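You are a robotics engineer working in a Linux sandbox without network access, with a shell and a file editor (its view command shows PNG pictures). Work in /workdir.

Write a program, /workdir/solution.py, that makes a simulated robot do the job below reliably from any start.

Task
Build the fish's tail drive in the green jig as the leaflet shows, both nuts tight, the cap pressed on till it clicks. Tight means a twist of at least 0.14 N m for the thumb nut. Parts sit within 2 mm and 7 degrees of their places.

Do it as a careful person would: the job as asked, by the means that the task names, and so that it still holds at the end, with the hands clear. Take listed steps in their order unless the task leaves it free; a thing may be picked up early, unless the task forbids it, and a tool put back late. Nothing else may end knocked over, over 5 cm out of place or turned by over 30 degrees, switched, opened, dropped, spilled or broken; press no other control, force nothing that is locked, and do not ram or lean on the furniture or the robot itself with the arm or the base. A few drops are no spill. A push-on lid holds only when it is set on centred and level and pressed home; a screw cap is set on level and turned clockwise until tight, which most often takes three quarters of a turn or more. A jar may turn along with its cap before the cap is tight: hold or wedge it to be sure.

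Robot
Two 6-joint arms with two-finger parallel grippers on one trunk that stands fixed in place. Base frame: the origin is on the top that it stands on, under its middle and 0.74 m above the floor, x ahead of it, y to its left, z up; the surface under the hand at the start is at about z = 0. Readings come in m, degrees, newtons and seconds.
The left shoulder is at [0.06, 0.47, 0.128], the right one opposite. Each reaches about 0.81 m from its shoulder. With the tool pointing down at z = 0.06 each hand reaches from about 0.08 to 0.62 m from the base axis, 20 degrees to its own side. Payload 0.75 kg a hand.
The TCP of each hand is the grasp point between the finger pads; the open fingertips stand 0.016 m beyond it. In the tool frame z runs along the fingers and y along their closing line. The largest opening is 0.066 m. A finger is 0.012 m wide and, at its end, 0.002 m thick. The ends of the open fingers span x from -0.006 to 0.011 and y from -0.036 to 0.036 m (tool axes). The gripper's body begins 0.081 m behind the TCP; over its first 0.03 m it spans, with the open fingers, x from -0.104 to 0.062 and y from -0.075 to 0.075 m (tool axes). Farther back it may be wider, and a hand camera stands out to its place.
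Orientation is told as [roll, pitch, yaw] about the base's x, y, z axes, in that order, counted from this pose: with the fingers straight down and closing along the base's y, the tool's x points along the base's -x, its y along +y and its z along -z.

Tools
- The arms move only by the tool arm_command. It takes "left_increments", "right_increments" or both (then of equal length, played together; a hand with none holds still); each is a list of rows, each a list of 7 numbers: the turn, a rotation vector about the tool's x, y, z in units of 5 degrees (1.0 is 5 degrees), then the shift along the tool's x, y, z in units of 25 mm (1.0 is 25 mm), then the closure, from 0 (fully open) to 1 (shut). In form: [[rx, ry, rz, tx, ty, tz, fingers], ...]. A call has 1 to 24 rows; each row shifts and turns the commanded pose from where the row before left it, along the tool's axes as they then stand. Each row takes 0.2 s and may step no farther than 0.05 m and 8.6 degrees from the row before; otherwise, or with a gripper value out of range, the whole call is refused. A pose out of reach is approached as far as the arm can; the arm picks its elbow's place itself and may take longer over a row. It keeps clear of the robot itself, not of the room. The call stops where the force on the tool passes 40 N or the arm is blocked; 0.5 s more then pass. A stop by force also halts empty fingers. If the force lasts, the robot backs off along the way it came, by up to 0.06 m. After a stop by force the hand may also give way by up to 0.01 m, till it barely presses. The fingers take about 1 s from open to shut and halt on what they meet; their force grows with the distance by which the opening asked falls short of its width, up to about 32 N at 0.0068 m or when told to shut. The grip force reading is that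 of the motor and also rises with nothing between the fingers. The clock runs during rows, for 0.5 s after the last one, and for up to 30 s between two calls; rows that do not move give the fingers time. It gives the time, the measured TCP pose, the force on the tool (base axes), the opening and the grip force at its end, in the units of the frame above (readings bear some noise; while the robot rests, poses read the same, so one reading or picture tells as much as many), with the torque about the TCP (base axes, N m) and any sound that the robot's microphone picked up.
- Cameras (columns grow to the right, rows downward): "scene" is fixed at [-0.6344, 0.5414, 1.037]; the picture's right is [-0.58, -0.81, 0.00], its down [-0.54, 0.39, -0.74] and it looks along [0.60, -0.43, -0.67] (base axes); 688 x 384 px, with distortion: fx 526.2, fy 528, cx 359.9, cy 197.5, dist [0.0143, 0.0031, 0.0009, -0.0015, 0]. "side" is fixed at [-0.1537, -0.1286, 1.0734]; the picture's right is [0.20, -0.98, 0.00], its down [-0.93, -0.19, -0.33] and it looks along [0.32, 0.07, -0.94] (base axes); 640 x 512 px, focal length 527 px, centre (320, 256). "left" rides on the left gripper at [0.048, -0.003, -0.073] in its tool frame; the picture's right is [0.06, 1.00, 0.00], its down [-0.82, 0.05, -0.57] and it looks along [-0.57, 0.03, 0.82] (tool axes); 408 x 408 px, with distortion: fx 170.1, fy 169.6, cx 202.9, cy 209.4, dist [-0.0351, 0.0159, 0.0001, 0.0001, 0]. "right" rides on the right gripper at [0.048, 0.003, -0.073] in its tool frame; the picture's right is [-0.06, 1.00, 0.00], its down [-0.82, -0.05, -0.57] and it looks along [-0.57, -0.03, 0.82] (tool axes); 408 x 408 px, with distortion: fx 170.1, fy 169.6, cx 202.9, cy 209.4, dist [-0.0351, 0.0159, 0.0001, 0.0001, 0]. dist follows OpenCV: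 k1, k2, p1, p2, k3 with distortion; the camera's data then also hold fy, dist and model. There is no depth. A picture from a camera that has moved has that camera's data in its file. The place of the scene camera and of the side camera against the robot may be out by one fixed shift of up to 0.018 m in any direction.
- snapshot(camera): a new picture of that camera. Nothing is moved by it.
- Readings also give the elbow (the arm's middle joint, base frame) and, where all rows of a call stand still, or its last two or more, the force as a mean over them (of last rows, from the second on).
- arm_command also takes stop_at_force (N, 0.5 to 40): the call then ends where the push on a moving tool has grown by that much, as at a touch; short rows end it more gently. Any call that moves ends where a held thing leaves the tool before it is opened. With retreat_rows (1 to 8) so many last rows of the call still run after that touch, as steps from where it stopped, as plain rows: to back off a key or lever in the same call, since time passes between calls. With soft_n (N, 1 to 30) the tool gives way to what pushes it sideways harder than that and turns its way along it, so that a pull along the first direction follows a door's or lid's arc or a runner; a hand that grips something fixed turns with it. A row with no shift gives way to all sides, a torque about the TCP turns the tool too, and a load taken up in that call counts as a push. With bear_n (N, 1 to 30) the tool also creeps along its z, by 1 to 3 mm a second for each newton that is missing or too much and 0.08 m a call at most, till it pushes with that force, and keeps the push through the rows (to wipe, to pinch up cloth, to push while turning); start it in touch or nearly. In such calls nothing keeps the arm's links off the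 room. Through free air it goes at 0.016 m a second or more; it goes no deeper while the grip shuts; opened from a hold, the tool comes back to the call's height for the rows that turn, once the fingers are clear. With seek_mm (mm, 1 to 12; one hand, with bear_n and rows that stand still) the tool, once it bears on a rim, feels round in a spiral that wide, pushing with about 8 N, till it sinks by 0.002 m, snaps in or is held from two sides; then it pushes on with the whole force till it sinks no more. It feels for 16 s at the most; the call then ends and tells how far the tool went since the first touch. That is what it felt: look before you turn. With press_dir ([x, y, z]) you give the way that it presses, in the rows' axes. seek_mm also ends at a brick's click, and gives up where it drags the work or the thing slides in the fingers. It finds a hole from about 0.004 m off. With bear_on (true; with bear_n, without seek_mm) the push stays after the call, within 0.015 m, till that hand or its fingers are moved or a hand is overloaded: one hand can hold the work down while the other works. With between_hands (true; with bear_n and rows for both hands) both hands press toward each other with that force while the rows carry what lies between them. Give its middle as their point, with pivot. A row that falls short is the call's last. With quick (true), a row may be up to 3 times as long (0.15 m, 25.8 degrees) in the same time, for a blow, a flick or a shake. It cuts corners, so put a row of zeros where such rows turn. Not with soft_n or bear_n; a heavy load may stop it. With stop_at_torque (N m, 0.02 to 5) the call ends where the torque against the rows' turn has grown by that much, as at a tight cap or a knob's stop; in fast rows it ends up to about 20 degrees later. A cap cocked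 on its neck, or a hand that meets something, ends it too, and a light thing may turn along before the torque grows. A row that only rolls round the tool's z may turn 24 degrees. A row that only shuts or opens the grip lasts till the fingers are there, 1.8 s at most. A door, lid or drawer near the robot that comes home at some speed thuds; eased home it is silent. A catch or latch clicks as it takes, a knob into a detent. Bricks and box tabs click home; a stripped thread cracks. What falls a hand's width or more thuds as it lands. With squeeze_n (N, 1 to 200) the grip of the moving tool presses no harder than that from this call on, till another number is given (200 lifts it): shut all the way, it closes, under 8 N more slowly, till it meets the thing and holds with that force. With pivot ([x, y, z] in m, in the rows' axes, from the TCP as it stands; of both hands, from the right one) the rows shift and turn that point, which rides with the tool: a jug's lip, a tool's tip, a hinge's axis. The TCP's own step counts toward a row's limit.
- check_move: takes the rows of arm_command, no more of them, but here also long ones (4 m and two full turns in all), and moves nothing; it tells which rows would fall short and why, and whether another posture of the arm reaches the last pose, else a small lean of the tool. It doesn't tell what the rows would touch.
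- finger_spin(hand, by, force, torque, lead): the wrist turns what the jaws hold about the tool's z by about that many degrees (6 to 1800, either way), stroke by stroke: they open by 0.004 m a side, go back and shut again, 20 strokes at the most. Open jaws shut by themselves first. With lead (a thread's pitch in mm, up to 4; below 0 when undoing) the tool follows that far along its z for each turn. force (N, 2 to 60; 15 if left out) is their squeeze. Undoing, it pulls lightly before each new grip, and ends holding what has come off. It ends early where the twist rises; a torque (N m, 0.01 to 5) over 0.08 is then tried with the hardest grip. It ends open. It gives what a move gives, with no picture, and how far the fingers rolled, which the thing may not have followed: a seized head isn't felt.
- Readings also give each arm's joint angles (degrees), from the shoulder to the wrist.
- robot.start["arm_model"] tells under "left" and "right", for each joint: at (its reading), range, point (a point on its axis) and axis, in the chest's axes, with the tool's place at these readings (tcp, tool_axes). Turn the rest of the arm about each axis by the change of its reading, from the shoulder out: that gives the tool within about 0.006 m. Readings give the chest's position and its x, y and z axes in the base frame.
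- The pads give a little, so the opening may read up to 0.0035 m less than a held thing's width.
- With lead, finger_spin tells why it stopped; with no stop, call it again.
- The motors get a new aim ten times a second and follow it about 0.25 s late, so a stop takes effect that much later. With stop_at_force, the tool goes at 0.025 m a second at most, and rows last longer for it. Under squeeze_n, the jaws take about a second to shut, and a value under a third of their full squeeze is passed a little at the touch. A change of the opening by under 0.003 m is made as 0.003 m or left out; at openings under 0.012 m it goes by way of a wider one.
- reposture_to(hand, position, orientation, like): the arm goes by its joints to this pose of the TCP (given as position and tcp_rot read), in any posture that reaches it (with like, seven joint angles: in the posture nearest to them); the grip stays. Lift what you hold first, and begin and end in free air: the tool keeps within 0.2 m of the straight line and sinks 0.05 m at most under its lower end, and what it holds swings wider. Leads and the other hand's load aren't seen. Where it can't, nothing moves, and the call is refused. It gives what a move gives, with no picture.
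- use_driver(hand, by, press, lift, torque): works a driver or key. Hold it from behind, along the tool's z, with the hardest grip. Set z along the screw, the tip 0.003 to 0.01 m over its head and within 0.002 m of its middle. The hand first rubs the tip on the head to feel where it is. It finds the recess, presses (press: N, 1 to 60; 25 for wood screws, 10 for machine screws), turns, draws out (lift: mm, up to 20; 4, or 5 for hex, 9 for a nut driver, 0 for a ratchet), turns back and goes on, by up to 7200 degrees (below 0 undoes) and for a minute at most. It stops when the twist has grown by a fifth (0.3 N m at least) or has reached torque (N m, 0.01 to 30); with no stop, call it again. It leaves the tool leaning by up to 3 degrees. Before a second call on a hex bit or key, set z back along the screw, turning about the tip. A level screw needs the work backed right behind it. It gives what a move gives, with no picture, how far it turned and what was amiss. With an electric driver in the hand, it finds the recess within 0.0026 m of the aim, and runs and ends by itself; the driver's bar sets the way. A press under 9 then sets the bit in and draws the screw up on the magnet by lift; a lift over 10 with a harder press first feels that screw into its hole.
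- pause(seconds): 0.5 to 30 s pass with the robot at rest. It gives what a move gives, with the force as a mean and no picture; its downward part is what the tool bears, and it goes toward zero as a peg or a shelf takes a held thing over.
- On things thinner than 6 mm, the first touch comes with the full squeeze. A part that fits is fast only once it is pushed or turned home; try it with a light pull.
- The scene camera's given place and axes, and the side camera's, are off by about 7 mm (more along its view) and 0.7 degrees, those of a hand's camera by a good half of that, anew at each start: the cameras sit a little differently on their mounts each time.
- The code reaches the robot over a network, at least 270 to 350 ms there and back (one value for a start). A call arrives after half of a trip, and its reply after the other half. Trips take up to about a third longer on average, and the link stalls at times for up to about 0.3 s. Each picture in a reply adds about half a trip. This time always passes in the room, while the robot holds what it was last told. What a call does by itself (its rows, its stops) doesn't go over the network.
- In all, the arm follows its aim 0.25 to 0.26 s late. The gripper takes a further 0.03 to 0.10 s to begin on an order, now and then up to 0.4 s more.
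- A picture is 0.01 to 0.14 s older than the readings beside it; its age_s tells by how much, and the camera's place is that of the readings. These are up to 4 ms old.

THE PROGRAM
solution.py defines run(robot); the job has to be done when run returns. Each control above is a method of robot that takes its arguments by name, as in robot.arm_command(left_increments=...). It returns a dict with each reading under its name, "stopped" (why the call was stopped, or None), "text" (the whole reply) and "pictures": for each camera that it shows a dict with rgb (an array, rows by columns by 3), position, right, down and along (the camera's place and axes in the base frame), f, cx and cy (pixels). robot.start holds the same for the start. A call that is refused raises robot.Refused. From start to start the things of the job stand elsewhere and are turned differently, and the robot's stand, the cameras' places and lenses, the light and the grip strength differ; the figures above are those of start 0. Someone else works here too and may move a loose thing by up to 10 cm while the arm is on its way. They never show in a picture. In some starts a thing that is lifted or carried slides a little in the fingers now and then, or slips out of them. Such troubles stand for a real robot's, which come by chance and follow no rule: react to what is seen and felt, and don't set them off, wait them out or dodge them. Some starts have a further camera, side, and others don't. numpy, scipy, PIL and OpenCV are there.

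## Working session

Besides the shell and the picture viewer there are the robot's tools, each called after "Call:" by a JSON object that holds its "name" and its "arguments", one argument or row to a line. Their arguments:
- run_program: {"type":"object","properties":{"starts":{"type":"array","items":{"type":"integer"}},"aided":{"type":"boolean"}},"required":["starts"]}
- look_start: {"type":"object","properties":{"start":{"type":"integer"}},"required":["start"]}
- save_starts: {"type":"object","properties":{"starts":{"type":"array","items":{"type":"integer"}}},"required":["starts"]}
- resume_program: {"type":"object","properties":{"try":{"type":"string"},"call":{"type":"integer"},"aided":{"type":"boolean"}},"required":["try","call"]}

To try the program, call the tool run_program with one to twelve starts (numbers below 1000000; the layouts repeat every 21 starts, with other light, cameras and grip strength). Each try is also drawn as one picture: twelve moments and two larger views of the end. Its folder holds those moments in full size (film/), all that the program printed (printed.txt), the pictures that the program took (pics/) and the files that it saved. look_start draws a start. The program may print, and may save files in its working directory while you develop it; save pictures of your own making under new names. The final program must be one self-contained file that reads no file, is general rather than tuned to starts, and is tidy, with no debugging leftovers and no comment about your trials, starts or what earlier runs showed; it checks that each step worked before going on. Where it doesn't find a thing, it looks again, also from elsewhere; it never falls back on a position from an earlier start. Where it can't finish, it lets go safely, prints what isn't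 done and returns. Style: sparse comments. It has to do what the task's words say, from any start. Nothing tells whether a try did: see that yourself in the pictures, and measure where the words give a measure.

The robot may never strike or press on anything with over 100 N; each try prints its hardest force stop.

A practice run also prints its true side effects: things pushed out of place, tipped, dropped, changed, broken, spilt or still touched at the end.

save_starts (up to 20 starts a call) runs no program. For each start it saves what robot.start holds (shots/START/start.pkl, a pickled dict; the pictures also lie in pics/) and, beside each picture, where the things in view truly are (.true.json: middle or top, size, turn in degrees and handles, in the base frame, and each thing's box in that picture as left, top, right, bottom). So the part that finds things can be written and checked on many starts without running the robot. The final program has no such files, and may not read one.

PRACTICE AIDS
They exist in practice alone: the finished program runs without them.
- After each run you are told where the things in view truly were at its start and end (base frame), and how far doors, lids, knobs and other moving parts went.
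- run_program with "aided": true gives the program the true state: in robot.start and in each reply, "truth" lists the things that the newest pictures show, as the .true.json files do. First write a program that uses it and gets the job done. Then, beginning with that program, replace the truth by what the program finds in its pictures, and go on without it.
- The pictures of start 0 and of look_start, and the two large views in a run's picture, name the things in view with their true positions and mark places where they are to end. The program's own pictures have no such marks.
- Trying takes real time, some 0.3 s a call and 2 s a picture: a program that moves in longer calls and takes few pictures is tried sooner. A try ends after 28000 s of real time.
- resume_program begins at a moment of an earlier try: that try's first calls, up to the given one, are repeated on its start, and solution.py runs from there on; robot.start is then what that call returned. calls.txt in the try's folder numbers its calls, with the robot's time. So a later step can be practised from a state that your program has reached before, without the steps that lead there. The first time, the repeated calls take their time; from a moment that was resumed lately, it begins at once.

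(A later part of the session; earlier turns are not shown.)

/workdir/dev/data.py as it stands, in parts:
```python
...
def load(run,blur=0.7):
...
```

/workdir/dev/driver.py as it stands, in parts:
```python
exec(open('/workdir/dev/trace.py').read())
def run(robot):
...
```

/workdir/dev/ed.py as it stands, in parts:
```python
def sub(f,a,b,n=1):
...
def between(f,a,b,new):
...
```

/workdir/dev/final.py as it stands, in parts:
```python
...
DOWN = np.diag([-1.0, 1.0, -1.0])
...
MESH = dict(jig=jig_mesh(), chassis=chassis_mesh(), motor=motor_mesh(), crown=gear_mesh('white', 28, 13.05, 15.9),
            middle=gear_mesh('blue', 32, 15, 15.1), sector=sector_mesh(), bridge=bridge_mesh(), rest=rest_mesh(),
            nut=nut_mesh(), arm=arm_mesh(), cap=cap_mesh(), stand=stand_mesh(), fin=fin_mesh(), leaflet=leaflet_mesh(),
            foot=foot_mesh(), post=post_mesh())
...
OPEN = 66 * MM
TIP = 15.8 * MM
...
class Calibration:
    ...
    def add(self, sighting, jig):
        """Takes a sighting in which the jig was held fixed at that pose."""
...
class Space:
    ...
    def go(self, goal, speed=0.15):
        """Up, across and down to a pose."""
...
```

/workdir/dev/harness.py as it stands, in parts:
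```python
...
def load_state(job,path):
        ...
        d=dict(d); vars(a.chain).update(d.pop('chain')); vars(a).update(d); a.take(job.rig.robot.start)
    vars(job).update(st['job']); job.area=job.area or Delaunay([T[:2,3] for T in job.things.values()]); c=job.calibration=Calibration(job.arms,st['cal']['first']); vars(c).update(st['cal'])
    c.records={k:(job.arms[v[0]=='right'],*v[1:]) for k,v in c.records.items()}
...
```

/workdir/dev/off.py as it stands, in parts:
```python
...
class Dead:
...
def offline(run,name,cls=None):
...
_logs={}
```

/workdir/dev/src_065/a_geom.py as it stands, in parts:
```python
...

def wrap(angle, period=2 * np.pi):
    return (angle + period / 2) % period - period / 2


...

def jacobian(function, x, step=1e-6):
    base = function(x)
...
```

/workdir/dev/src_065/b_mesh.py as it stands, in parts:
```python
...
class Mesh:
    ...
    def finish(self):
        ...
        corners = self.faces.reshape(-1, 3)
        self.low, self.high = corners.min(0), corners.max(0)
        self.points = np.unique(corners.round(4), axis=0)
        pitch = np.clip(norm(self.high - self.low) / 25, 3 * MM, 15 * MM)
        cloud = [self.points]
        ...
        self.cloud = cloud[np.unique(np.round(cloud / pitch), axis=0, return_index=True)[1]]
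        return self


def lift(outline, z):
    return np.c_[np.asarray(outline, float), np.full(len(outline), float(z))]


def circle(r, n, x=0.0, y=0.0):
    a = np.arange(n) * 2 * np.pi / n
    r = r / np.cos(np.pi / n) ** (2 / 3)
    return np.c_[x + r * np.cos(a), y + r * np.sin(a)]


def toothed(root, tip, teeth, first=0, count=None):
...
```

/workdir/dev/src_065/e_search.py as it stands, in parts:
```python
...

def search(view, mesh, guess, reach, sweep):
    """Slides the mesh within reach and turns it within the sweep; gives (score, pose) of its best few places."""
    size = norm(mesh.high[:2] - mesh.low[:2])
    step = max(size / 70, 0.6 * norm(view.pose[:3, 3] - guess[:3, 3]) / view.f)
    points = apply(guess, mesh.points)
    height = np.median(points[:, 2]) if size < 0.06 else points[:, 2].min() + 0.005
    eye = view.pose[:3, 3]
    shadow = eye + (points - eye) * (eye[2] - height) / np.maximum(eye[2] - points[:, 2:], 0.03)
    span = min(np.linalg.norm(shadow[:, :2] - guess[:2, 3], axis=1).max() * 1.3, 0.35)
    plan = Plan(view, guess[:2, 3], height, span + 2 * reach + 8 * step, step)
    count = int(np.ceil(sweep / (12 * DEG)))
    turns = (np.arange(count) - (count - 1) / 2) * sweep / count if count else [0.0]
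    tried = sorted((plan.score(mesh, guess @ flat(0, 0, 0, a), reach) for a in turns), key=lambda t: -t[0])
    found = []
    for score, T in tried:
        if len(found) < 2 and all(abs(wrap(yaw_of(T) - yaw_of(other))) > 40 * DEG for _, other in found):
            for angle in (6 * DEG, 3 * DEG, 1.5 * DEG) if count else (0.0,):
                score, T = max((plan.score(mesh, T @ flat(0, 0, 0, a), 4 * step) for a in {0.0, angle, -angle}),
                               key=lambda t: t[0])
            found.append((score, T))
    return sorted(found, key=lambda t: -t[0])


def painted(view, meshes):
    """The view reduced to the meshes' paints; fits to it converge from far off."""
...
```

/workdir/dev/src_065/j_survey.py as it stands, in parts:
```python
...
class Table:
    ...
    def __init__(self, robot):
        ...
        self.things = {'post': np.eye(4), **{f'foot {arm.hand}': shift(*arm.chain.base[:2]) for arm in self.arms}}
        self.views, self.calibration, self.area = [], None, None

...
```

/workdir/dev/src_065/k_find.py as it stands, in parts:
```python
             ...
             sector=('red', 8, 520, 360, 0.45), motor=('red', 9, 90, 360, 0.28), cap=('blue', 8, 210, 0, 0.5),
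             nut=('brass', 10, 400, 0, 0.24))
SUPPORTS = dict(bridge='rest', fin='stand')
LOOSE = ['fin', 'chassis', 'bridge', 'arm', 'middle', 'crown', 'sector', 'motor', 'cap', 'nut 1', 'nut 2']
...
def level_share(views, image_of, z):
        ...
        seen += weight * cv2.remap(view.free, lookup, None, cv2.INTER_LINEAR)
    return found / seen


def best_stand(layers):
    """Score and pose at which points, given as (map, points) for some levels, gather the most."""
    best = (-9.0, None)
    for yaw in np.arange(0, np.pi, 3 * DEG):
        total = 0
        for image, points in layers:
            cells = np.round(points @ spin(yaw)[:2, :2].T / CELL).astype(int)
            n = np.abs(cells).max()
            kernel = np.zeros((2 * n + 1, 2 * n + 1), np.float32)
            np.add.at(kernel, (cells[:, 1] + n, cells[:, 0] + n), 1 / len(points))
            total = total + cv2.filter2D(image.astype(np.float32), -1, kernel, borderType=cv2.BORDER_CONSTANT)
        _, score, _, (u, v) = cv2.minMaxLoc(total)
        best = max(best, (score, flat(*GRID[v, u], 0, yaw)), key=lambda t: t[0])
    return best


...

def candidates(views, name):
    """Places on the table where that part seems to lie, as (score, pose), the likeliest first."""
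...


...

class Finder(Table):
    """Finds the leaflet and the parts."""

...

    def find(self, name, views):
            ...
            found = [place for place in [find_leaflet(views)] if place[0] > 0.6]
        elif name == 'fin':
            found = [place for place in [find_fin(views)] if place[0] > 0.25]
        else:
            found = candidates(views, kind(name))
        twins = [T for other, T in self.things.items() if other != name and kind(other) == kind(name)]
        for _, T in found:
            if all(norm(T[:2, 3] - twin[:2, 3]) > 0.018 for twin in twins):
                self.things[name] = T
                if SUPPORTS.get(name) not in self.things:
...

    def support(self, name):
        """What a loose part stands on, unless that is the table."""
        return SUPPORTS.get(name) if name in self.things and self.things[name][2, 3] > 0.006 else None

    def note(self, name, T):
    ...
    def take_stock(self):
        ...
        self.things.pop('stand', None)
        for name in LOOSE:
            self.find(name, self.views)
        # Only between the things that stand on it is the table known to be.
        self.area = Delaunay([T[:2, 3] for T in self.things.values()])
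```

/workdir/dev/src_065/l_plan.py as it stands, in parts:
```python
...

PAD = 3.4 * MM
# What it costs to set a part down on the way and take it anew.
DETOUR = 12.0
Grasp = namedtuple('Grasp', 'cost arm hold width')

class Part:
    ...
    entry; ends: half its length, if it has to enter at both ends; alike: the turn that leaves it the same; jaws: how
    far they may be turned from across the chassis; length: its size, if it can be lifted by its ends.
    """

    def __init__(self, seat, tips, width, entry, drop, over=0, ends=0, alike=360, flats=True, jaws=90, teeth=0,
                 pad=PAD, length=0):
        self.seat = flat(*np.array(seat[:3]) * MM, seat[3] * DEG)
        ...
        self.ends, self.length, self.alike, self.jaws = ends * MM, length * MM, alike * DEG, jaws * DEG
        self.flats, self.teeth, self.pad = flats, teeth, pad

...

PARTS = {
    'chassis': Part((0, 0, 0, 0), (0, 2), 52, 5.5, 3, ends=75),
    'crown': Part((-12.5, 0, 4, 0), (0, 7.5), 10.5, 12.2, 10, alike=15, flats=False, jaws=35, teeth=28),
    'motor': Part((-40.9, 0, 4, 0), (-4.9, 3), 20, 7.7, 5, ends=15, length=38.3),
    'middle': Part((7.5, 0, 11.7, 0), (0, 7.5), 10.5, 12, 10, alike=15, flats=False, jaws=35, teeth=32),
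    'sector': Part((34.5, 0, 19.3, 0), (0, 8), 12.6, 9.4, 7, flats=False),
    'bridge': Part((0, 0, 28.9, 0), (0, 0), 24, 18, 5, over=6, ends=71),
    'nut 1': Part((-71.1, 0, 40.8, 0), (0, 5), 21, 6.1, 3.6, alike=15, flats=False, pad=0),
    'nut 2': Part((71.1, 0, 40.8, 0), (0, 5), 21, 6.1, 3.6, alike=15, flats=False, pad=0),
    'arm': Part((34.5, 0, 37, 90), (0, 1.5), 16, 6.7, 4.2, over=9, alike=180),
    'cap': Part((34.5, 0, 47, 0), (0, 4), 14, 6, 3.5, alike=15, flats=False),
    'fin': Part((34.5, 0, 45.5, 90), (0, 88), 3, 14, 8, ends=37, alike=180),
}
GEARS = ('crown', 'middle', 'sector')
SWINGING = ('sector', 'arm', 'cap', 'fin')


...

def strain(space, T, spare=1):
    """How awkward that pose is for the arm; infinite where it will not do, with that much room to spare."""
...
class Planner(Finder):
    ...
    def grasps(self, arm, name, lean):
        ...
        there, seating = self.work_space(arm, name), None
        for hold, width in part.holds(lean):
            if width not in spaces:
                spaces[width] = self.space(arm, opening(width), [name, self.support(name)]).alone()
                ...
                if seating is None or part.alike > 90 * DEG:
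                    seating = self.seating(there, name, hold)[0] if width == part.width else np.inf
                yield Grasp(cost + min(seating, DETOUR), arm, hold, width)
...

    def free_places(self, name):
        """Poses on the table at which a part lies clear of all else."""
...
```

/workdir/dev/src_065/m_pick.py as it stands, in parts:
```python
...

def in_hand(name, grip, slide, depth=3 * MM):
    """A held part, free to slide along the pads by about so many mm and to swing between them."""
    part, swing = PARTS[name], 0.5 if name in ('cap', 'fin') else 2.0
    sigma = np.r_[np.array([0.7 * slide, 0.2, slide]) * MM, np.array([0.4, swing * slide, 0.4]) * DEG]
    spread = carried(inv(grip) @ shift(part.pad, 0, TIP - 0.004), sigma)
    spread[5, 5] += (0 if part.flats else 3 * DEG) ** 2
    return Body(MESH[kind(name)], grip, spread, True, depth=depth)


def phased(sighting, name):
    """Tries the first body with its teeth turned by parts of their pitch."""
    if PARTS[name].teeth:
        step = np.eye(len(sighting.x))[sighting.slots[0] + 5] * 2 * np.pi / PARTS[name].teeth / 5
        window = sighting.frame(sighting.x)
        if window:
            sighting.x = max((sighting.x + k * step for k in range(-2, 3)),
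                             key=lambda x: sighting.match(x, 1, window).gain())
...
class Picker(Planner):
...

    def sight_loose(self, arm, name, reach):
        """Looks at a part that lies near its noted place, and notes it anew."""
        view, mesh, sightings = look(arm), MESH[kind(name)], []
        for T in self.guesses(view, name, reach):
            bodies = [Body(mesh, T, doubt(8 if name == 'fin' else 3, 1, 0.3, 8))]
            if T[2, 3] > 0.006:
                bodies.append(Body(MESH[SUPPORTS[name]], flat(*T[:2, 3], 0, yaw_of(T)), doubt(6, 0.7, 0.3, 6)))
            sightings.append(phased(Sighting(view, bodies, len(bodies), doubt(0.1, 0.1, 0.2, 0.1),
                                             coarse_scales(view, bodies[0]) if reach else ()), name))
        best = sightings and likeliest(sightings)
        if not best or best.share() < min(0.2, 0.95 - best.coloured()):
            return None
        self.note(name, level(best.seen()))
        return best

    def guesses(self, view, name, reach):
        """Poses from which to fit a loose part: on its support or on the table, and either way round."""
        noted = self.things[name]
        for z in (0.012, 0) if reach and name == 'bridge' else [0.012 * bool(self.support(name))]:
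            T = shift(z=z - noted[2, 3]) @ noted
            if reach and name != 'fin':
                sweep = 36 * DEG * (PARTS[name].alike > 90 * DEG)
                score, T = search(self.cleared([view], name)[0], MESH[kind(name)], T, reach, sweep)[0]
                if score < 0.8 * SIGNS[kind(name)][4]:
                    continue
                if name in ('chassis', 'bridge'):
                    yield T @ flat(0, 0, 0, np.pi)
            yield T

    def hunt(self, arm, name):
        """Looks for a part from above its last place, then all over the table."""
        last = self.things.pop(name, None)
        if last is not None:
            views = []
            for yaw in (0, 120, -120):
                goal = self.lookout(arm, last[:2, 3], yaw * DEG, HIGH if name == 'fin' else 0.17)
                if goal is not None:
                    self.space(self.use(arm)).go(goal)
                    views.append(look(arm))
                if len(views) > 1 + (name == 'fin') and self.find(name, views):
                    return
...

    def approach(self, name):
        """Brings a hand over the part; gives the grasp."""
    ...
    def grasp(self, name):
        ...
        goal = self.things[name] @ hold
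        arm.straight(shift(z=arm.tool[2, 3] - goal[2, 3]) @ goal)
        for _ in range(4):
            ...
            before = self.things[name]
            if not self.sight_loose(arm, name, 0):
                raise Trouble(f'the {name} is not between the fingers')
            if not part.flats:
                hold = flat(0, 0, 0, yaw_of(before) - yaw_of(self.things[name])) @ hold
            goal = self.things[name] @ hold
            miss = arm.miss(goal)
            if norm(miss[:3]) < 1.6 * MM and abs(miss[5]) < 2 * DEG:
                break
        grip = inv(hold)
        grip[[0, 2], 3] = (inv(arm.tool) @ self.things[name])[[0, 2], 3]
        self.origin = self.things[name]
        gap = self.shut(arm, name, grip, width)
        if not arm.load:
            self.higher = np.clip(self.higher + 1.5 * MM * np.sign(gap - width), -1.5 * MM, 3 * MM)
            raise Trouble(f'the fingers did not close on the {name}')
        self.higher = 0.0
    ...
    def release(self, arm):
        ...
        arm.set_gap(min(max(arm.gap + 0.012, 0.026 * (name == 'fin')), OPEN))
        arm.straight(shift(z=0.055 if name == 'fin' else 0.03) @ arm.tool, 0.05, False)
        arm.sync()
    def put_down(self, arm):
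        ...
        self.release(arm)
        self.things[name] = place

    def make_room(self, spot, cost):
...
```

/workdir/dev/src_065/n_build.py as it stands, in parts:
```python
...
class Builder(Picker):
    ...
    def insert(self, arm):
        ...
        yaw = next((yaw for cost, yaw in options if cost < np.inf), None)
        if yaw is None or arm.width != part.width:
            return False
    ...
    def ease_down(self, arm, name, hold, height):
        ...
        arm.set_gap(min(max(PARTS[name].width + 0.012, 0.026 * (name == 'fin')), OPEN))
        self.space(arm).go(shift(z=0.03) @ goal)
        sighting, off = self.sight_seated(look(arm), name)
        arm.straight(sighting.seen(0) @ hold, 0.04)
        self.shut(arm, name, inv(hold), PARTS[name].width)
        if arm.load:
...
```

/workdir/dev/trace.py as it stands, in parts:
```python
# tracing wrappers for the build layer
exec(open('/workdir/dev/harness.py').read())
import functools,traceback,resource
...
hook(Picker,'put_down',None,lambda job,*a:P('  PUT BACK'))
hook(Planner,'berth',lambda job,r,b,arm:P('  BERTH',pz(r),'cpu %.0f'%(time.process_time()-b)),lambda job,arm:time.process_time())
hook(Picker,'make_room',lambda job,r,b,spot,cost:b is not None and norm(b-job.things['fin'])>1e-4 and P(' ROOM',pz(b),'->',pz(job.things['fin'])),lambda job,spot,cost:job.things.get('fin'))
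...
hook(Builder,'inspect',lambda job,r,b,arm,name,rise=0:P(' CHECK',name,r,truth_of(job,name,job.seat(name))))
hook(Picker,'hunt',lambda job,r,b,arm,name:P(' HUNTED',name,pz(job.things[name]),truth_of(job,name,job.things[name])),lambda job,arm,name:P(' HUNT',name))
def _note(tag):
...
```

```bash
cd /workdir; cat > /tmp/e5.py <<'E'
exec(open('/workdir/dev/ed.py').read())
sub('b_mesh.py',"""        self.low, self.high = corners.min(0), corners.max(0)
""","""        self.low, self.high = corners.min(0), corners.max(0)
        self.middle = (self.low + self.high) / 2
""")
sub('b_mesh.py',"""        return self


def lift(""","""        return self

    def resting(self, R, spot):
        \"\"\"The pose with that orientation in which it lies on the table with its middle over a spot.\"\"\"
        return pose(R, (*(spot - (R @ self.middle)[:2]), -(self.points @ R[2]).min()))

    def turned(self, T, angle):
        \"\"\"That pose, turned about the upright through its middle.\"\"\"
        middle = apply(T, self.middle)
        return pose(spin(angle), middle) @ shift(*-middle) @ T


def lift(""")
between('e_search.py','def search(','def painted(','''def search(view, mesh, guess, reach, sweep):
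    """Slides the mesh within reach and turns it within the sweep; gives (score, pose) of its best few places."""
    points, middle, eye = apply(guess, mesh.points), apply(guess, mesh.middle), view.pose[:3, 3]
    size = 2 * np.linalg.norm(points[:, :2] - middle[:2], axis=1).max()
    step = max(size / 65, 0.6 * norm(eye - middle) / view.f)
    height = np.median(points[:, 2]) if size < 0.06 else points[:, 2].min() + 0.005
    shadow = eye + (points - eye) * (eye[2] - height) / np.maximum(eye[2] - points[:, 2:], 0.03)
    span = min(np.linalg.norm(shadow[:, :2] - middle[:2], axis=1).max() * 1.3, 0.35)
    plan = Plan(view, middle[:2], height, span + 2 * reach + 8 * step, step)
    count = int(np.ceil(sweep / (12 * DEG)))
    turns = (np.arange(count) - (count - 1) / 2) * sweep / count if count else [0.0]
    found = []
    for score, T in best_first(plan.score(mesh, mesh.turned(guess, a), reach) for a in turns):
        if len(found) < 2 and all(abs(yaw_of(T @ inv(other))) > 40 * DEG for _, other in found):
            for angle in (6 * DEG, 3 * DEG, 1.5 * DEG) if count else (0.0,):
                score, T = best_first(plan.score(mesh, mesh.turned(T, a), 4 * step) for a in {0.0, angle, -angle})[0]
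            found.append((score, T))
    return best_first(found)


''')
sub('a_geom.py',"""def jacobian(""","""def best_first(scored):
    return sorted(scored, key=lambda option: -option[0])


def jacobian(""")
sub('a_geom.py',"""def wrap(""","""def tumbled(T):
    return tilt_of(T) > 45 * DEG


def wrap(""")
sub('k_find.py',"""             nut=('brass', 10, 400, 0, 0.24))
""","""             nut=('brass', 10, 400, 0, 0.24), fin=('orange', 8, 14000, 180, 0.45), stand=('wood', 12, 6500, 180, 0.4))
# How else a part may come to lie: by how many degrees it has tipped, and toward which of its sides.
TUMBLES = dict(crown=[(127, 0), (180, 0)], middle=[(134, 0), (180, 0)], nut=[(90, 0), (180, 0)],
               cap=[(90, 0), (180, 0)], sector=[(94, 75), (94, -75), (116, 0), (125, 180)], arm=[(90, 90), (180, 90)],
               fin=[(92, 90)])
""")
sub('k_find.py',"""        best = max(best, (score, flat(*GRID[v, u], 0, yaw)), key=lambda t: t[0])
""","""        best = best_first([best, (score, flat(*GRID[v, u], 0, yaw))])[0]
""")
between('k_find.py','def candidates(','class Finder(','''def postures(name, spot, upset):
    """Poses of a part over a spot: upright and, if it may have been upset, each other way that it can lie."""
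    ways = [(0, 0)] * (name != 'fin') + TUMBLES.get(name, []) * upset
    return [MESH[name].resting(turn([0, tilt * DEG, 0]) @ spin(-side * DEG), spot) for tilt, side in ways]


def sweep_of(name, T):
    """The turn on the table after which a part looks the same again."""
    return SIGNS[name][3] * DEG if abs(T[2, 2]) > 0.95 else 2 * np.pi


def candidates(views, name, upset):
    """Places on the table where that part seems to lie, as (score, pose), the likeliest first."""
    paint, height, usual, _, least = SIGNS[name]
    mesh, seeds, found = MESH[name], [], []
    size = norm(mesh.high[:2] - mesh.low[:2])
    for view in views:
        for spots, area in blobs(view, paint, height * MM):
            spot = spots.mean(0)
            if 0.25 < area / (usual * MM * MM) < 3.5 and -0.2 < spot[0] < 0.65 and abs(spot[1]) < 0.7:
                seeds.append((norm(np.r_[spot, 0] - view.pose[:3, 3]), spot, view))
    for _, spot, view in sorted(seeds, key=cost_of):
        if sum(score > least and norm(apply(T, mesh.middle)[:2] - spot) < 0.015 + size / 3 for score, T in found) < 3:
            guesses = [shift(z=0.012 * (name == 'bridge')) @ T for T in postures(name, spot, upset)]
            score, T = best_first(search(view, mesh, T, 0.008 + size / 3, sweep_of(name, T))[0] for T in guesses)[0]
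            if score > 0.9 * least:
                found.append(confirm(views, name, T))
    return best_first(place for place in found if place[0] > least)


def confirm(views, name, T):
    """Mean score and pose of a part in the views that show that place best."""
    mesh, sweep = MESH[name], min(sweep_of(name, T), 24 * DEG)
    weights = [max(visible(view, Body(mesh, T)) - 0.4, 0) * (0.3 / norm(view.pose[:3, 3] - T[:3, 3])) ** 3
               for view in views]
    votes = [(weights[k], *search(views[k], mesh, T, 0.012, sweep)[0])
             for k in np.argsort(weights)[::-1][:4] if weights[k] > 0.05]
    if not votes:
        return 0.0, T
    score = sum(weight * score for weight, score, _ in votes) / (sum(vote[0] for vote in votes) + 0.05)
    return score, max(votes, key=lambda vote: vote[0] * vote[1] ** 3)[2]


''')
E
python /tmp/e5.py; export OMP_NUM_THREADS=1 OPENBLAS_NUM_THREADS=1; ls runs/048_start120 | head -30 | tr '\n' ' '; cat > /tmp/t2.py <<'E'
exec(open('/workdir/dev/off.py').read())
def pz(T): return '%s yaw %.1f tilt %.1f'%((T[:3,3]*1e3).round(1),yaw_of(T)/DEG,tilt_of(T)/DEG)
RUN='048_start120'
D=pickle.load(open('/workdir/runs/%s/log.pkl'%RUN,'rb')); L=D['log']
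job=Fitter(Dead(D['start']))
for a in job.arms: vars(a).update(D['arms'][a.hand])
job.things=D['things']; print({k:pz(v) for k,v in job.things.items()})
print([t for l in L[:12] for t in l['truth'] if 'fin' in t['name'] and 'arm' not in t['name']][:2])
views=[logged_view(job,RUN,n) for n in range(len(L)) if L[n]['note']=='']
job.things={k:v for k,v in job.things.items() if k in('post','foot left','foot right','jig','leaflet')}
vs=job.cleared(views,'fin'); s,T=find_fin(vs); print(len(views),'standing',s,pz(T),confirm(vs,'fin',T)[0])
t=time.time(); c=candidates(vs,'fin',True); print(time.time()-t,[(round(s,2),pz(T),T[:3,2]) for s,T in c])
job.things['fin']=c[0][1]
vs=job.cleared(views,'stand'); t=time.time(); c2=candidates(vs,'stand',False); print(time.time()-t,[(round(s,2),pz(T)) for s,T in c2])
ims=[]
for v in sorted(views,key=lambda v:norm(v.pose[:3,3]-c[0][1][:3,3]))[:3]:
    ims.append(overlay(v,[(MESH['fin'],inv(v.pose)@c[0][1])]+[(MESH['stand'],inv(v.pose)@T) for s,T in c2[:1]],(0,0,408,408),1,0.7,str(v.n)))
cv2.imwrite('/workdir/v/a.jpg',np.hstack(ims))
E
python /tmp/t2.py
```

```text
calls.txt film film.png log.pkl pics printed.txt solution.py state_survey.pkl {'jig': '[167.6 -48.3   0. ] yaw 90.0 tilt 0.0'}
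[{'name': 'tail fin', 'centre': [0.314, -0.432, 0.017], 'size': [0.012, 0.2, 0.165], 'yaw': 28.0, 'tilt': 88, 'foot_top_z': [-0.011, 0.045]}, {'name': 'fin stand', 'centre': [0.317, -0.355, 0.012], 'size': [0.11, 0.06, 0.024], 'yaw': -50.0, 'tilt': 0, 'foot_top_z': [0.0, 0.024]}]
12 standing 0.5918327569961548 [ 286. -404.   12.] yaw 93.0 tilt 0.0 0.32125917
0.3658435344696045 [(np.float32(0.7), '[ 268.3 -368.1    7.5] yaw -141.0 tilt 92.0', array([ 0.63, -0.78, -0.03])), (np.float32(0.7), '[ 270.1 -369.     7.5] yaw -141.0 tilt 92.0', array([ 0.63, -0.78, -0.03]))]
0.6576502323150635 [(np.float32(0.78), '[ 322.2 -351.6    0. ] yaw -48.0 tilt 0.0'), (np.float32(0.78), '[ 321.  -351.5    0. ] yaw -49.5 tilt 0.0'), (np.float32(0.78), '[ 320.8 -350.9    0. ] yaw -49.5 tilt 0.0')]
```

View /workdir/v/a.jpg

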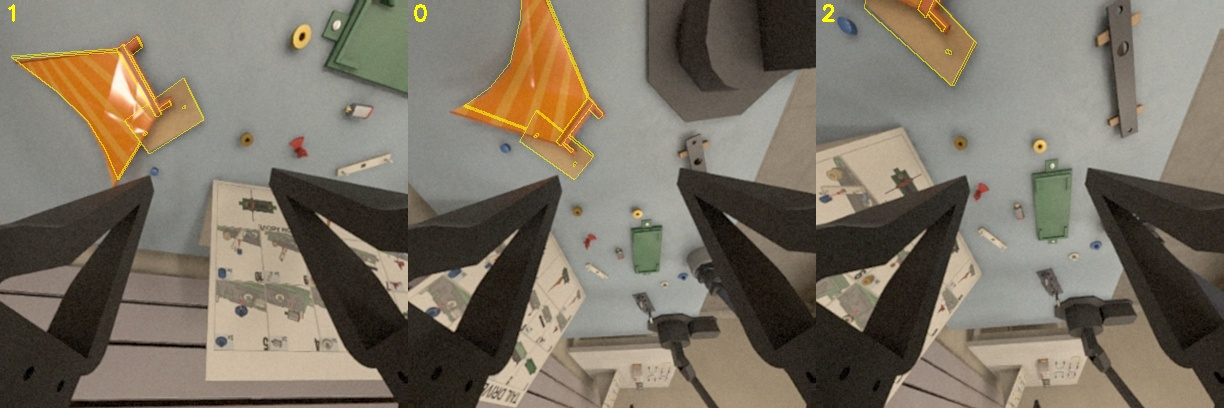

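```bash
cd /workdir; cat > /tmp/e6.py <<'E'
exec(open('/workdir/dev/ed.py').read())
sub('k_find.py',"arm=[(90, 90), (180, 90)],\n               fin=[(92, 90)])","arm=[(90, 90)],\n               fin=[(92, 90)])")
between('k_find.py',"        elif name == 'fin':\n            found","        twins = ","""        elif name == 'fin':
            score, T = find_fin(views)
            standing = [(confirm(views, name, T)[0] + 0.15, T)] if score > 0.25 else []
            found = best_first(standing + candidates(views, name, True))
        else:
            found = candidates(views, kind(name), False) or candidates(views, kind(name), True) if upset else \\
                candidates(views, kind(name), False)
""")
between('k_find.py',"            found = candidates(views, kind(name), False) or","        twins = ","""            found = candidates(views, kind(name), False) or name in self.upset and candidates(views, kind(name), True) or []
""")
sub('k_find.py',"""        return SUPPORTS.get(name) if name in self.things and self.things[name][2, 3] > 0.006 else None
""","""        T = self.things.get(name)
        return SUPPORTS.get(name) if T is not None and T[2, 3] > 0.006 and not tumbled(T) else None
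""")
sub('k_find.py',"""        for name in LOOSE:
            self.find(name, self.views)
""","""        for name in LOOSE:
            self.find(name, self.views)
        if 'stand' not in self.things:
            self.find('stand', self.views)
            self.upset.add('fin')
""")
sub('j_survey.py',"self.views, self.calibration, self.area = [], None, None","self.views, self.calibration, self.area, self.upset = [], None, None, set()")

# planner
sub('l_plan.py',"PAD = 3.4 * MM\n","PAD = 3.4 * MM\n# The most that the hand can lean with its fingertips at the table.\nLEAN = 38 * DEG\n")
sub('l_plan.py',"""its size, if it can be lifted by its ends.
""","""its size, if it can be lifted by its ends; waist: x, z
    and width of a round place by which it is taken once it has tumbled, and how far the fingertips reach past that.
""")
sub('l_plan.py',"pad=PAD, length=0):","pad=PAD, length=0, waist=()):")
sub('l_plan.py',"self.flats, self.teeth, self.pad = flats, teeth, pad","self.flats, self.teeth, self.pad, self.waist = flats, teeth, pad, np.array(waist) * MM")
between('l_plan.py',"PARTS = {","GEARS = ","""PARTS = {
    'chassis': Part((0, 0, 0, 0), (0, 2), 52, 5.5, 3, ends=75),
    'crown': Part((-12.5, 0, 4, 0), (0, 7.5), 10.5, 12.2, 10, alike=15, flats=False, jaws=35, teeth=28,
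                  waist=(0, 2, 28, 4.5)),
    'motor': Part((-40.9, 0, 4, 0), (-4.9, 3), 20, 7.7, 5, ends=15, length=38.3),
    'middle': Part((7.5, 0, 11.7, 0), (0, 7.5), 10.5, 12, 10, alike=15, flats=False, jaws=35, teeth=32,
                   waist=(0, 2, 32, 4.5)),
    'sector': Part((34.5, 0, 19.3, 0), (0, 8), 12.6, 9.4, 7, flats=False, waist=(0, 12, 12.6, 4)),
    'bridge': Part((0, 0, 28.9, 0), (0, 0), 24, 18, 5, over=6, ends=71),
    'nut 1': Part((-71.1, 0, 40.8, 0), (0, 5), 21, 6.1, 3.6, alike=15, flats=False, pad=0, waist=(0, 10, 21, 4.5)),
    'nut 2': Part((71.1, 0, 40.8, 0), (0, 5), 21, 6.1, 3.6, alike=15, flats=False, pad=0, waist=(0, 10, 21, 4.5)),
    'arm': Part((34.5, 0, 37, 90), (0, 1.5), 16, 6.7, 4.2, over=9, alike=180, waist=(37, 17, 4.3, 4)),
    'cap': Part((34.5, 0, 47, 0), (0, 4), 14, 6, 3.5, alike=15, flats=False, waist=(0, 6.5, 14, 3)),
    'fin': Part((34.5, 0, 45.5, 90), (0, 88), 3, 14, 8, ends=37, alike=180, waist=(37, 5, 11, 2.3)),
}
""")
sub('l_plan.py',"""        return found


PARTS""","""        return found

    def waist_holds(self, T, lean):
        \"\"\"The same for a part that has tumbled into that pose, with the hand leaning toward its top.\"\"\"
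        x, z, width, depth = self.waist
        headings = [np.arctan2(T[1, 2], T[0, 2])] if T[2, 2] > -0.95 else np.arange(0, 360, 30) * DEG
        found = []
        for yaw, side in itertools.product(headings, {x, -x}):
            place = apply(T, (side, 0, z))
            reach = min(depth, (place[2] - MM - 5 * MM * abs(np.sin(lean))) / np.cos(lean))
            R = spin(yaw + np.pi * (lean < 0)) @ DOWN @ turn([0, lean, 0])
            found.append((inv(T) @ pose(R, place) @ shift(-PAD, 0, reach - TIP), width))
        return found


PARTS""")
sub('l_plan.py',"""def strain(""","""def aslant(hold):
    \"\"\"Whether a part is held from its side.\"\"\"
    return tumbled(hold @ pose(DOWN))


def seatable(name, hold, width):
    if name == 'fin':
        return tilt_of(hold @ pose(DOWN)) < 60 * DEG
    return width == PARTS[name].width and not aslant(hold)


def righted(name, grip):
    \"\"\"How a held part is set on the table: as nearly upright as the hand can lean, or flat if it cannot stand.\"\"\"
    if not aslant(grip):
        return np.eye(4)
    swung = np.arctan2(grip[0, 2], -grip[2, 2])
    lean = np.clip(swung - np.sign(swung) * 92 * DEG * (name == 'fin'), -LEAN, LEAN)
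    return MESH[kind(name)].resting(DOWN @ turn([0, lean, 0]) @ grip[:3, :3], np.zeros(2))


def strain(""")
between('l_plan.py',"        for hold, width in part.holds(lean):","            if width not in spaces","""        holds = part.holds(lean)
        if tumbled(T):
            # Only with its front edge below does a finger clear the fin's bar.
            holds = [hold for way in (-1, 1)[:1 + (name != 'fin')]
                     for hold in part.waist_holds(T, way * (LEAN - abs(lean)))] * bool(lean >= 0)
        for hold, width in holds:
""")
sub('l_plan.py',"seating = self.seating(there, name, hold)[0] if width == part.width else np.inf","seating = self.seating(there, name, hold)[0] if seatable(name, hold, width) else np.inf")
between('l_plan.py',"    def free_places(",None,'''    def free_places(self, name, rest):
        """Poses on the table, each that one shifted and turned, at which a part lies clear of all else."""
        others = KDTree(np.concatenate(self.clouds([name]))[:, :2])
        for x, y, yaw in np.random.default_rng(0).uniform((0, -0.5, 0), (0.5, 0.5, 2 * np.pi), (4000, 3)):
            outline = apply(flat(x, y, 0, yaw) @ rest, MESH[kind(name)].cloud)
            if self.area.find_simplex(outline[outline[:, 2] < 0.01, :2]).min() >= 0 \\
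                    and others.query(outline[:, :2], distance_upper_bound=0.025)[0].min() == np.inf:
                yield flat(x, y, 0, yaw) @ rest

    def berth(self, arm):
        """Where to set the held part down so that it can be taken well: where it came from, or some free place."""
        name, grip = arm.load
        space = self.space(arm, arm.gap + 0.012, [SUPPORTS.get(name)]).alone()

        def effort(T):
            return strain(space, T @ inv(grip), 0.5)

        turns = [0] if aslant(grip) else np.arange(0, 359 * DEG, PARTS[name].alike)
        back = min((self.origin @ flat(0, 0, 0, yaw) for yaw in turns), key=effort)
        options = []
        for T in itertools.chain([back] * (name != 'fin' and not aslant(grip)), self.free_places(name, righted(name, grip))):
            if (cost := effort(T)) < np.inf and self.allowed(arm, T @ inv(grip)):
                self.things[name] = settled(T)
                options.append((cost + self.plan(name).cost, T))
                if min(options, key=cost_of)[0] < 2 + 0.1 * len(options) + 5 * (T is back) + DETOUR * (tilt_of(T) > 95 * DEG):
                    break
        return min(options, key=cost_of, default=(0, back))[1]
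''')
sub('l_plan.py',"""def strain(""","""def settled(T):
    \"\"\"The pose that a part takes when it is let go in this one.\"\"\"
    return flat(*T[:2, 3], 0, yaw_of(T)) if 5 * DEG < tilt_of(T) < 65 * DEG else T


def strain(""")

# picker
between('m_pick.py',"def in_hand(","def phased(",'''def in_hand(name, grip, slide, depth=3 * MM):
    """A held part, free to slide along the pads by about so many mm and to swing between them."""
    part, side = PARTS[name], aslant(grip)
    swing = 0.5 if name in ('cap', 'fin') and not side else 2.0
    sigma = np.r_[np.array([0.7 * slide, 0.2, slide]) * MM, np.array([0.4, swing * slide, 0.4]) * DEG]
    pad = inv(grip) @ shift(part.pad, 0, TIP - 0.004)
    spread = carried(pad, sigma) + carried(shift(pad[0, 3] * side), doubt(0, 0, 0, 3 * (side or not part.flats)))
    return Body(MESH[kind(name)], grip, spread, True, depth=depth)


def backed(T, hold, by):
    """The tool's pose drawn back from a part: upward, or along the fingers if they hold it from its side."""
    return T @ shift(z=-by) if aslant(hold) else shift(z=by) @ T


''')
between('m_pick.py',"    def sight_loose(","    def hunt(",'''    def sight_loose(self, arm, name, reach):
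        """Looks at a part that lies near its noted place, and notes it anew."""
        view, mesh, sightings = look(arm), MESH[kind(name)], []
        for T in self.guesses(view, name, reach):
            bodies = [Body(mesh, T, self.loose_doubt(name, T))]
            if T[2, 3] > 0.006 and not tumbled(T):
                bodies.append(Body(MESH[SUPPORTS[name]], flat(*T[:2, 3], 0, yaw_of(T)), doubt(6, 0.7, 0.3, 6)))
            sightings.append(phased(Sighting(view, bodies, len(bodies), doubt(0.1, 0.1, 0.2, 0.1),
                                             coarse_scales(view, bodies[0]) if reach else ()), name))
        best = sightings and likeliest(sightings)
        if not best or best.share() < min(0.25, 0.95 - best.coloured()):
            return None
        self.note(name, best.seen() if tumbled(best.seen()) else level(best.seen()))
        return best

    def loose_doubt(self, name, T):
        if not tumbled(T):
            return doubt(8 if name == 'fin' else 3, 1, 0.3, 8)
        sigma = doubt(8, 6, 10, 8) if name == 'fin' and name in self.upset else doubt(3, 1, 3, 6)
        return carried(inv(T) @ shift(*T[:3, 3]), sigma)

    def guesses(self, view, name, reach):
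        """Poses from which to fit a loose part: as noted, turned another way, off its support, or tumbled."""
        noted, mesh, upset = self.things[name], MESH[kind(name)], name in self.upset
        if not reach or name == 'fin' or tumbled(noted) and not upset:
            yield noted
            if not upset:
                return
        view = self.cleared([view], name)[0]
        if name in ('chassis', 'bridge'):
            tries = [(shift(z=z - noted[2, 3]) @ noted, 36 * DEG) for z in (0, 0.012)[:1 + (name == 'bridge')]]
        else:
            poses = postures(kind(name), apply(noted, mesh.middle)[:2], True) if upset else [shift(z=-noted[2, 3]) @ noted]
            tries = [(T, sweep_of(kind(name), T)) for T in poses]
        for guess, sweep in tries:
            for score, T in search(view, mesh, guess, reach, sweep):
                if score > 0.8 * SIGNS[kind(name)][4]:
                    yield T
                    if name in ('chassis', 'bridge'):
                        yield T @ flat(0, 0, 0, np.pi)

''')
sub('m_pick.py',"""        last = self.things.pop(name, None)
""","""        last = self.things.pop(name, None)
        self.upset.add(name)
""")
between('m_pick.py',"    def approach(","        arm.straight(shift(z=arm.tool[2, 3] - goal[2, 3]) @ goal)",'''    def examine(self, name):
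        """Looks from close above at a part that may have tumbled."""
        spot = apply(self.things[name], MESH[kind(name)].middle)[:2]
        arm = min(self.arms, key=lambda arm: abs(norm(spot - arm.chain.base[:2]) - 0.3))
        for yaw in (0, 120, -120) * (kind(name) in TUMBLES):
            goal = self.lookout(arm, spot, yaw * DEG, 0.12 if name == 'fin' else 0.065)
            if goal is not None:
                self.use(arm).sync()
                arm.set_gap(OPEN)
                self.space(arm).go(goal)
                if self.sight_loose(arm, name, 0.03):
                    break
        self.upset.discard(name)

    def approach(self, name):
        """Brings a hand over the part; gives the grasp."""
        part, arm = PARTS[name], self.arms[0]
        for _ in range(8):
            if name not in self.things:
                self.hunt(arm, name)
            if name in self.upset:
                self.examine(name)
            before, grasp = self.things[name], self.plan(name)
            arm = grasp.arm
            if arm is None:
                self.upset.add(name)
                raise Trouble(f'no hand can take the {name} where it lies')
            self.spoilt.append([arm, before @ grasp.hold, 1.0])
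            self.use(arm).sync()
            arm.set_gap(opening(grasp.width))
            top = apply(before, MESH[kind(name)].points)[:, 2].max() - apply(before @ grasp.hold, (0, 0, TIP))[2]
            self.space(arm).go(shift(z=top + 0.014) @ before @ grasp.hold)
            if not self.sight_loose(arm, name, 0.014):
                self.hunt(arm, name)
                continue
            change = inv(before) @ self.things[name]
            if tilt_of(change) < 20 * DEG and (part.alike < 90 * DEG or abs(yaw_of(change)) < 20 * DEG):
                hold = self.kept(name, before, grasp.hold)
                if arm.reaches(self.things[name] @ hold):
                    return grasp._replace(hold=hold)
                self.spoilt[-1][2] = np.inf
        raise Trouble(f'the {name} does not show clearly')

    def kept(self, name, before, hold):
        """The hold on a part that was noted anew; the hand does not turn along with a round one."""
        T, part = self.things[name], PARTS[name]
        if tumbled(T):
            tool = before @ hold
            holds = part.waist_holds(T, np.arctan2(tool[2, 0], -tool[2, 2]), heading(tool))
            return min((hold for hold, _ in holds), key=lambda hold: norm(T @ hold - tool))
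        return hold if part.flats else flat(0, 0, 0, yaw_of(before) - yaw_of(T)) @ hold

    def grasp(self, name):
        part = PARTS[name]
        _, arm, hold, width = self.approach(name)
        raised = shift(z=self.higher + 1.2 * MM * (part.tips[2] < MM and not self.support(name)))
        goal = raised @ self.things[name] @ hold
''')
between('m_pick.py',"            if not self.sight_loose(arm, name, 0):","        self.origin = ","""            if not self.sight_loose(arm, name, 0):
                self.upset.add(name)
                raise Trouble(f'the {name} is not between the fingers')
            hold = self.kept(name, before, hold)
            goal = raised @ self.things[name] @ hold
            miss = arm.miss(goal)
            if norm(miss[:3]) < 1.6 * MM and abs(miss[5]) < 2 * DEG:
                break
        grip = inv(goal) @ self.things[name]
        pad = apply(inv(grip), (0, 0, TIP))
        grip[[0, 2], 3] += (apply(inv(arm.tool) @ self.things[name], pad) - (0, 0, TIP))[[0, 2]]
""")
sub('m_pick.py',"""        if not arm.load:
            self.higher""","""        if not arm.load:
            self.upset.add(name)
            self.higher""")
sub('m_pick.py',"arm.straight(shift(z=0.055 if name == 'fin' else 0.03) @ arm.tool, 0.05, False)","arm.straight(backed(arm.tool, grip, 0.055 if name == 'fin' else 0.03), 0.05, False)")
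sub('m_pick.py',"""        self.things[name] = place
""","""        self.things[name] = settled(place)
        if aslant(grip) or name == 'fin':
            self.upset.add(name)
""")
sub('l_plan.py',"def waist_holds(self, T, lean):","def waist_holds(self, T, lean, yaw=0.0):")
sub('l_plan.py',"if T[2, 2] > -0.95 else np.arange(0, 360, 30) * DEG","if T[2, 2] > -0.95 else yaw + np.arange(0, 360, 30) * DEG")
sub('l_plan.py',"for yaw, side in itertools.product(headings, {x, -x}):","for toward, side in itertools.product(headings, {x, -x}):")
sub('l_plan.py',"R = spin(yaw + np.pi * (lean < 0))","R = spin(toward + np.pi * (lean < 0))")
sub('n_build.py',"if yaw is None or arm.width != part.width:","if yaw is None or not seatable(name, grip, arm.width):")
sub('n_build.py',"self.space(arm).go(shift(z=0.03) @ goal)","self.space(arm).go(backed(goal, hold, 0.03))")
sub('n_build.py',"self.shut(arm, name, inv(hold), PARTS[name].width)","self.shut(arm, name, inv(hold), arm.width)")
E
python /tmp/e6.py; python dev/lint.py | tail -5; cat dev/why.py
```

```text
unused angle in wiggle
unused there in wiggle
unknown attrs {'cost', 'astype'}
never used ['force']
long lines [752, 1237, 1300, 1716, 1938, 1961, 1965, 2061, 2213] lines 2700
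# python dev/why.py run state part
exec(open('/workdir/dev/off.py').read())
import sys
np.set_printoptions(precision=1,suppress=True,linewidth=200)
RUN,st,name=sys.argv[1:4]; name=name.replace('_',' ')
job=offline(RUN,st); part=PARTS[name]; T=job.things[name]
print(name,T[:3,3]*1e3,yaw_of(T)/DEG,'seat',job.seat(name)[:3,3]*1e3,yaw_of(job.seat(name))/DEG)
def info(space,G):
    ch=space.arm.chain; w=ch.wrist(G); q=space.arm.joints(G)
    s='slack %.0f/%.0f out %.0f'%((ch.span-norm(w))*1e3,(ch.span-norm(w+.07*UP))*1e3,norm(w[:2])*1e3)
    if q is None: return s+' noIK'
    h=space.arm.joints(shift(z=.05)@G,q)
    return s+' q %s clear %.1f %s strain %.1f'%((q/DEG).round(),space.clearance(q)*1e3,h is not None and round(space.clearance(h)*1e3,1),strain(space,G))
for arm in job.arms:
    here=job.space(arm,opening(part.width),[name,SUPPORTS.get(name)]).alone(); there=job.work_space(arm,name)
    for lean in map(float,sys.argv[4:] or [0,16,-16]):
        for yaw in (0,180):
            hold=part.hold(yaw*DEG,lean*DEG)
            print(arm.hand,'lean',lean,'yaw',yaw,'PICK',info(here,T@hold))
            for a in np.arange(0,359*DEG,max(part.alike,np.pi)): print('       SEAT',info(there,job.seat(name)@flat(0,0,0,a)@hold))
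print(job.arms[0].chain.limits/DEG,[a.errors[:6]/DEG for a in job.arms])
```

```bash
cd /workdir; export OMP_NUM_THREADS=1 OPENBLAS_NUM_THREADS=1; python - <<'E'
s=open('/workdir/dev/trace.py').read()
s=s.replace("""def pz(T): return '%s yaw %.1f tilt %.1f'%((T[:3,3]*1e3).round(1),yaw_of(T)/DEG,tilt_of(T)/DEG)""","""def pz(T): return '%s yaw %.1f tilt %.1f'%((T[:3,3]*1e3).round(1),(np.arctan2(T[1,2],T[0,2]) if tumbled(T) else yaw_of(T))/DEG,tilt_of(T)/DEG)""")
s=s.replace("hook(Picker,'hunt',","hook(Picker,'examine',None,lambda job,name:P(' EXAMINE',name))\nhook(Picker,'hunt',")
open('/workdir/dev/trace.py','w').write(s)
s=open('/workdir/dev/harness.py').read()
s=s.replace("vars(job).update(st['job']);","vars(job).update(st['job']); job.upset=getattr(job,'upset',set());")
open('/workdir/dev/harness.py','w').write(s)
E
cat > /tmp/t3.py <<'E'
exec(open('/workdir/dev/off.py').read())
def pz(T): return '%s yaw %.1f tilt %.1f'%((T[:3,3]*1e3).round(1),yaw_of(T)/DEG,tilt_of(T)/DEG)
for d in sorted(glob.glob('/workdir/runs/06[45]*')):
    RUN=d.split('/')[-1]
    job=offline(RUN,'stock'); old=dict(job.things); L=pickle.load(open(d+'/log.pkl','rb'))['log']
    views=[logged_view(job,RUN,n) for n in range(len(L)) if L[n]['note']=='']; _logs.clear()
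    job.things={k:v for k,v in old.items() if k in('post','foot left','foot right','jig','leaflet')}
    t=time.process_time()
    vs=job.cleared(views,'fin'); s,T=find_fin(vs); o='fin %.2f %.2f %s'%(s,confirm(vs,'fin',T)[0],['%.2f'%c[0] for c in candidates(vs,'fin',True)[:1]])
    for n in LOOSE:
        job.find(n,views)
        if n not in job.things: o+=' MISSING '+n; continue
        c=[t for l in L[:len(views)] for t in l['truth'] if TRUE.get(t['name'],[0])[0]==kind(n)]
        m=apply(job.things[n],MESH[kind(n)].middle); tt=min(c,key=lambda t:norm(np.array(t['centre'][:2])-m[:2]))
        e=norm(np.array(tt['centre'][:2])-m[:2])*1e3; dy=wrap(yaw_of(job.things[n])/DEG-tt['yaw']-TRUE[tt['name']][1],SIGNS[kind(n)][3] or 1)
        if e>7 or abs(dy)>7: o+=' | %s %.0f %.0f'%(n,e,dy)
    print(RUN,'cpu %.0f'%(time.process_time()-t),o,flush=True)
E
python /tmp/t3.py
```

```text
064_start252 cpu 26 fin 0.72 0.67 [] | fin 11 2 | chassis 1 -180
064_start253 cpu 25 fin 0.68 0.55 [] | chassis 8 180
064_start254 cpu 28 fin 0.56 0.37 [] | chassis 4 179 | bridge 8 -4 | sector 8 -0 | cap 8 0
064_start255 cpu 23 fin 0.71 0.55 []
064_start256 cpu 23 fin 0.65 0.54 [] | fin 14 -2
064_start257 cpu 22 fin 0.64 0.50 [] | cap 7 0
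064_start259 cpu 20 fin 0.59 0.54 ['0.49'] | fin 13 4 | chassis 6 -180
064_start261 cpu 18 fin 0.76 0.58 [] | chassis 1 -180
064_start262 cpu 24 fin 0.69 0.58 [] | chassis 6 -180
064_start264 cpu 14 fin 0.79 0.61 ['0.60'] | fin 12 8 | chassis 3 179
065_start270 cpu 19 fin 0.77 0.56 []
065_start278 cpu 18 fin 0.65 0.53 [] | arm 7 -1 | cap 7 0
```

```bash
cd /workdir; sed -i 's/confirm(views, name, T)\[0\] + 0.15/confirm(views, name, T)[0] + 0.22/' src/k_find.py; grep -n "0.22" src/k_find.py
```

```text
63:              for z in (0.01, 0.05, 0.1, 0.16, 0.22)]
140:            standing = [(confirm(views, name, T)[0] + 0.22, T)] if score > 0.25 else []
```

Call:
{"name": "run_program", "arguments": {
  "starts": [267],
  "aided": true
}}

```text
start 267: the program ran to its end; ended at 2612 s after 1016 calls; force stops 0; side effects: none; picture: runs/066_start267/film.png
truly, at the start (base frame, m): drive chassis middle [0.173, 0.26, 0.024], turned 105.0 degrees; drive motor middle [0.24, -0.059, 0.008], turned -85.0 degrees; crown gear middle [0.106, 0.126, 0.008], turned 156.0 degrees; middle gear middle [0.049, 0.09, 0.008], turned -156.0 degrees; sector gear middle [0.315, -0.115, 0.017], turned 40.0 degrees; gear bridge middle [0.065, -0.27, 0.015], turned -71.0 degrees; fin arm middle [0.316, 0.022, 0.011], turned -148.0 degrees; tail fin middle [0.314, -0.432, 0.017], turned 28.0 degrees; thumb nut middle [0.186, -0.195, 0.008], turned 21.0 degrees; thumb nut middle [0.318, -0.217, 0.008], turned 78.0 degrees; shaft cap middle [0.411, -0.366, 0.007], turned 89.0 degrees; leaflet middle [0.49, -0.037, 0.133], turned -87.0 degrees; fin stand middle [0.317, -0.355, 0.012], turned -50.0 degrees; bridge rest middle [0.066, -0.272, 0.006], turned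 -71.0 degrees
truly, at the end (base frame, m): drive chassis middle [0.164, -0.049, 0.034], turned -90.0 degrees; drive motor middle [0.165, -0.008, 0.027], turned -87.0 degrees; crown gear middle [0.164, -0.037, 0.022], turned 150.0 degrees; middle gear middle [0.049, 0.09, 0.008], turned -156.0 degrees; sector gear middle [0.315, -0.115, 0.017], turned 40.0 degrees; gear bridge middle [0.065, -0.27, 0.015], turned -71.0 degrees; fin arm middle [0.316, 0.022, 0.011], turned -148.0 degrees; tail fin middle [0.314, -0.432, 0.017], turned 28.0 degrees; thumb nut middle [0.186, -0.195, 0.008], turned 21.0 degrees; thumb nut middle [0.318, -0.217, 0.008], turned 78.0 degrees; shaft cap middle [0.411, -0.366, 0.007], turned 89.0 degrees; fin stand middle [0.317, -0.355, 0.012], turned -50.0 degrees; bridge rest middle [0.066, -0.272, 0.006], turned -71.0 degrees
the right arm stopped: stopped in row 21 (right hand): the held thing left the tool; the commanded pose is now the measured one; trying again
the right arm stopped: stopped in row 9 (right hand): the held thing left the tool; the commanded pose is now the measured one; trying again
the right arm stopped: stopped in row 22 (right hand): the held thing left the tool; the commanded pose is now the measured one; trying again
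the right arm stopped: stopped in row 10 (right hand): the held thing left the tool; the commanded pose is now the measured one; trying again
the motor is nowhere to be seen; trying again
the motor is nowhere to be seen; trying again
the right arm stopped: stopped in row 14 (right hand): the held thing left the tool; the commanded pose is now the measured one; trying again
the motor is nowhere to be seen; trying again
the motor is nowhere to be seen; trying again
the motor is nowhere to be seen; trying again
FAILED at install motor Trouble('it did not work out in ten tries')
```

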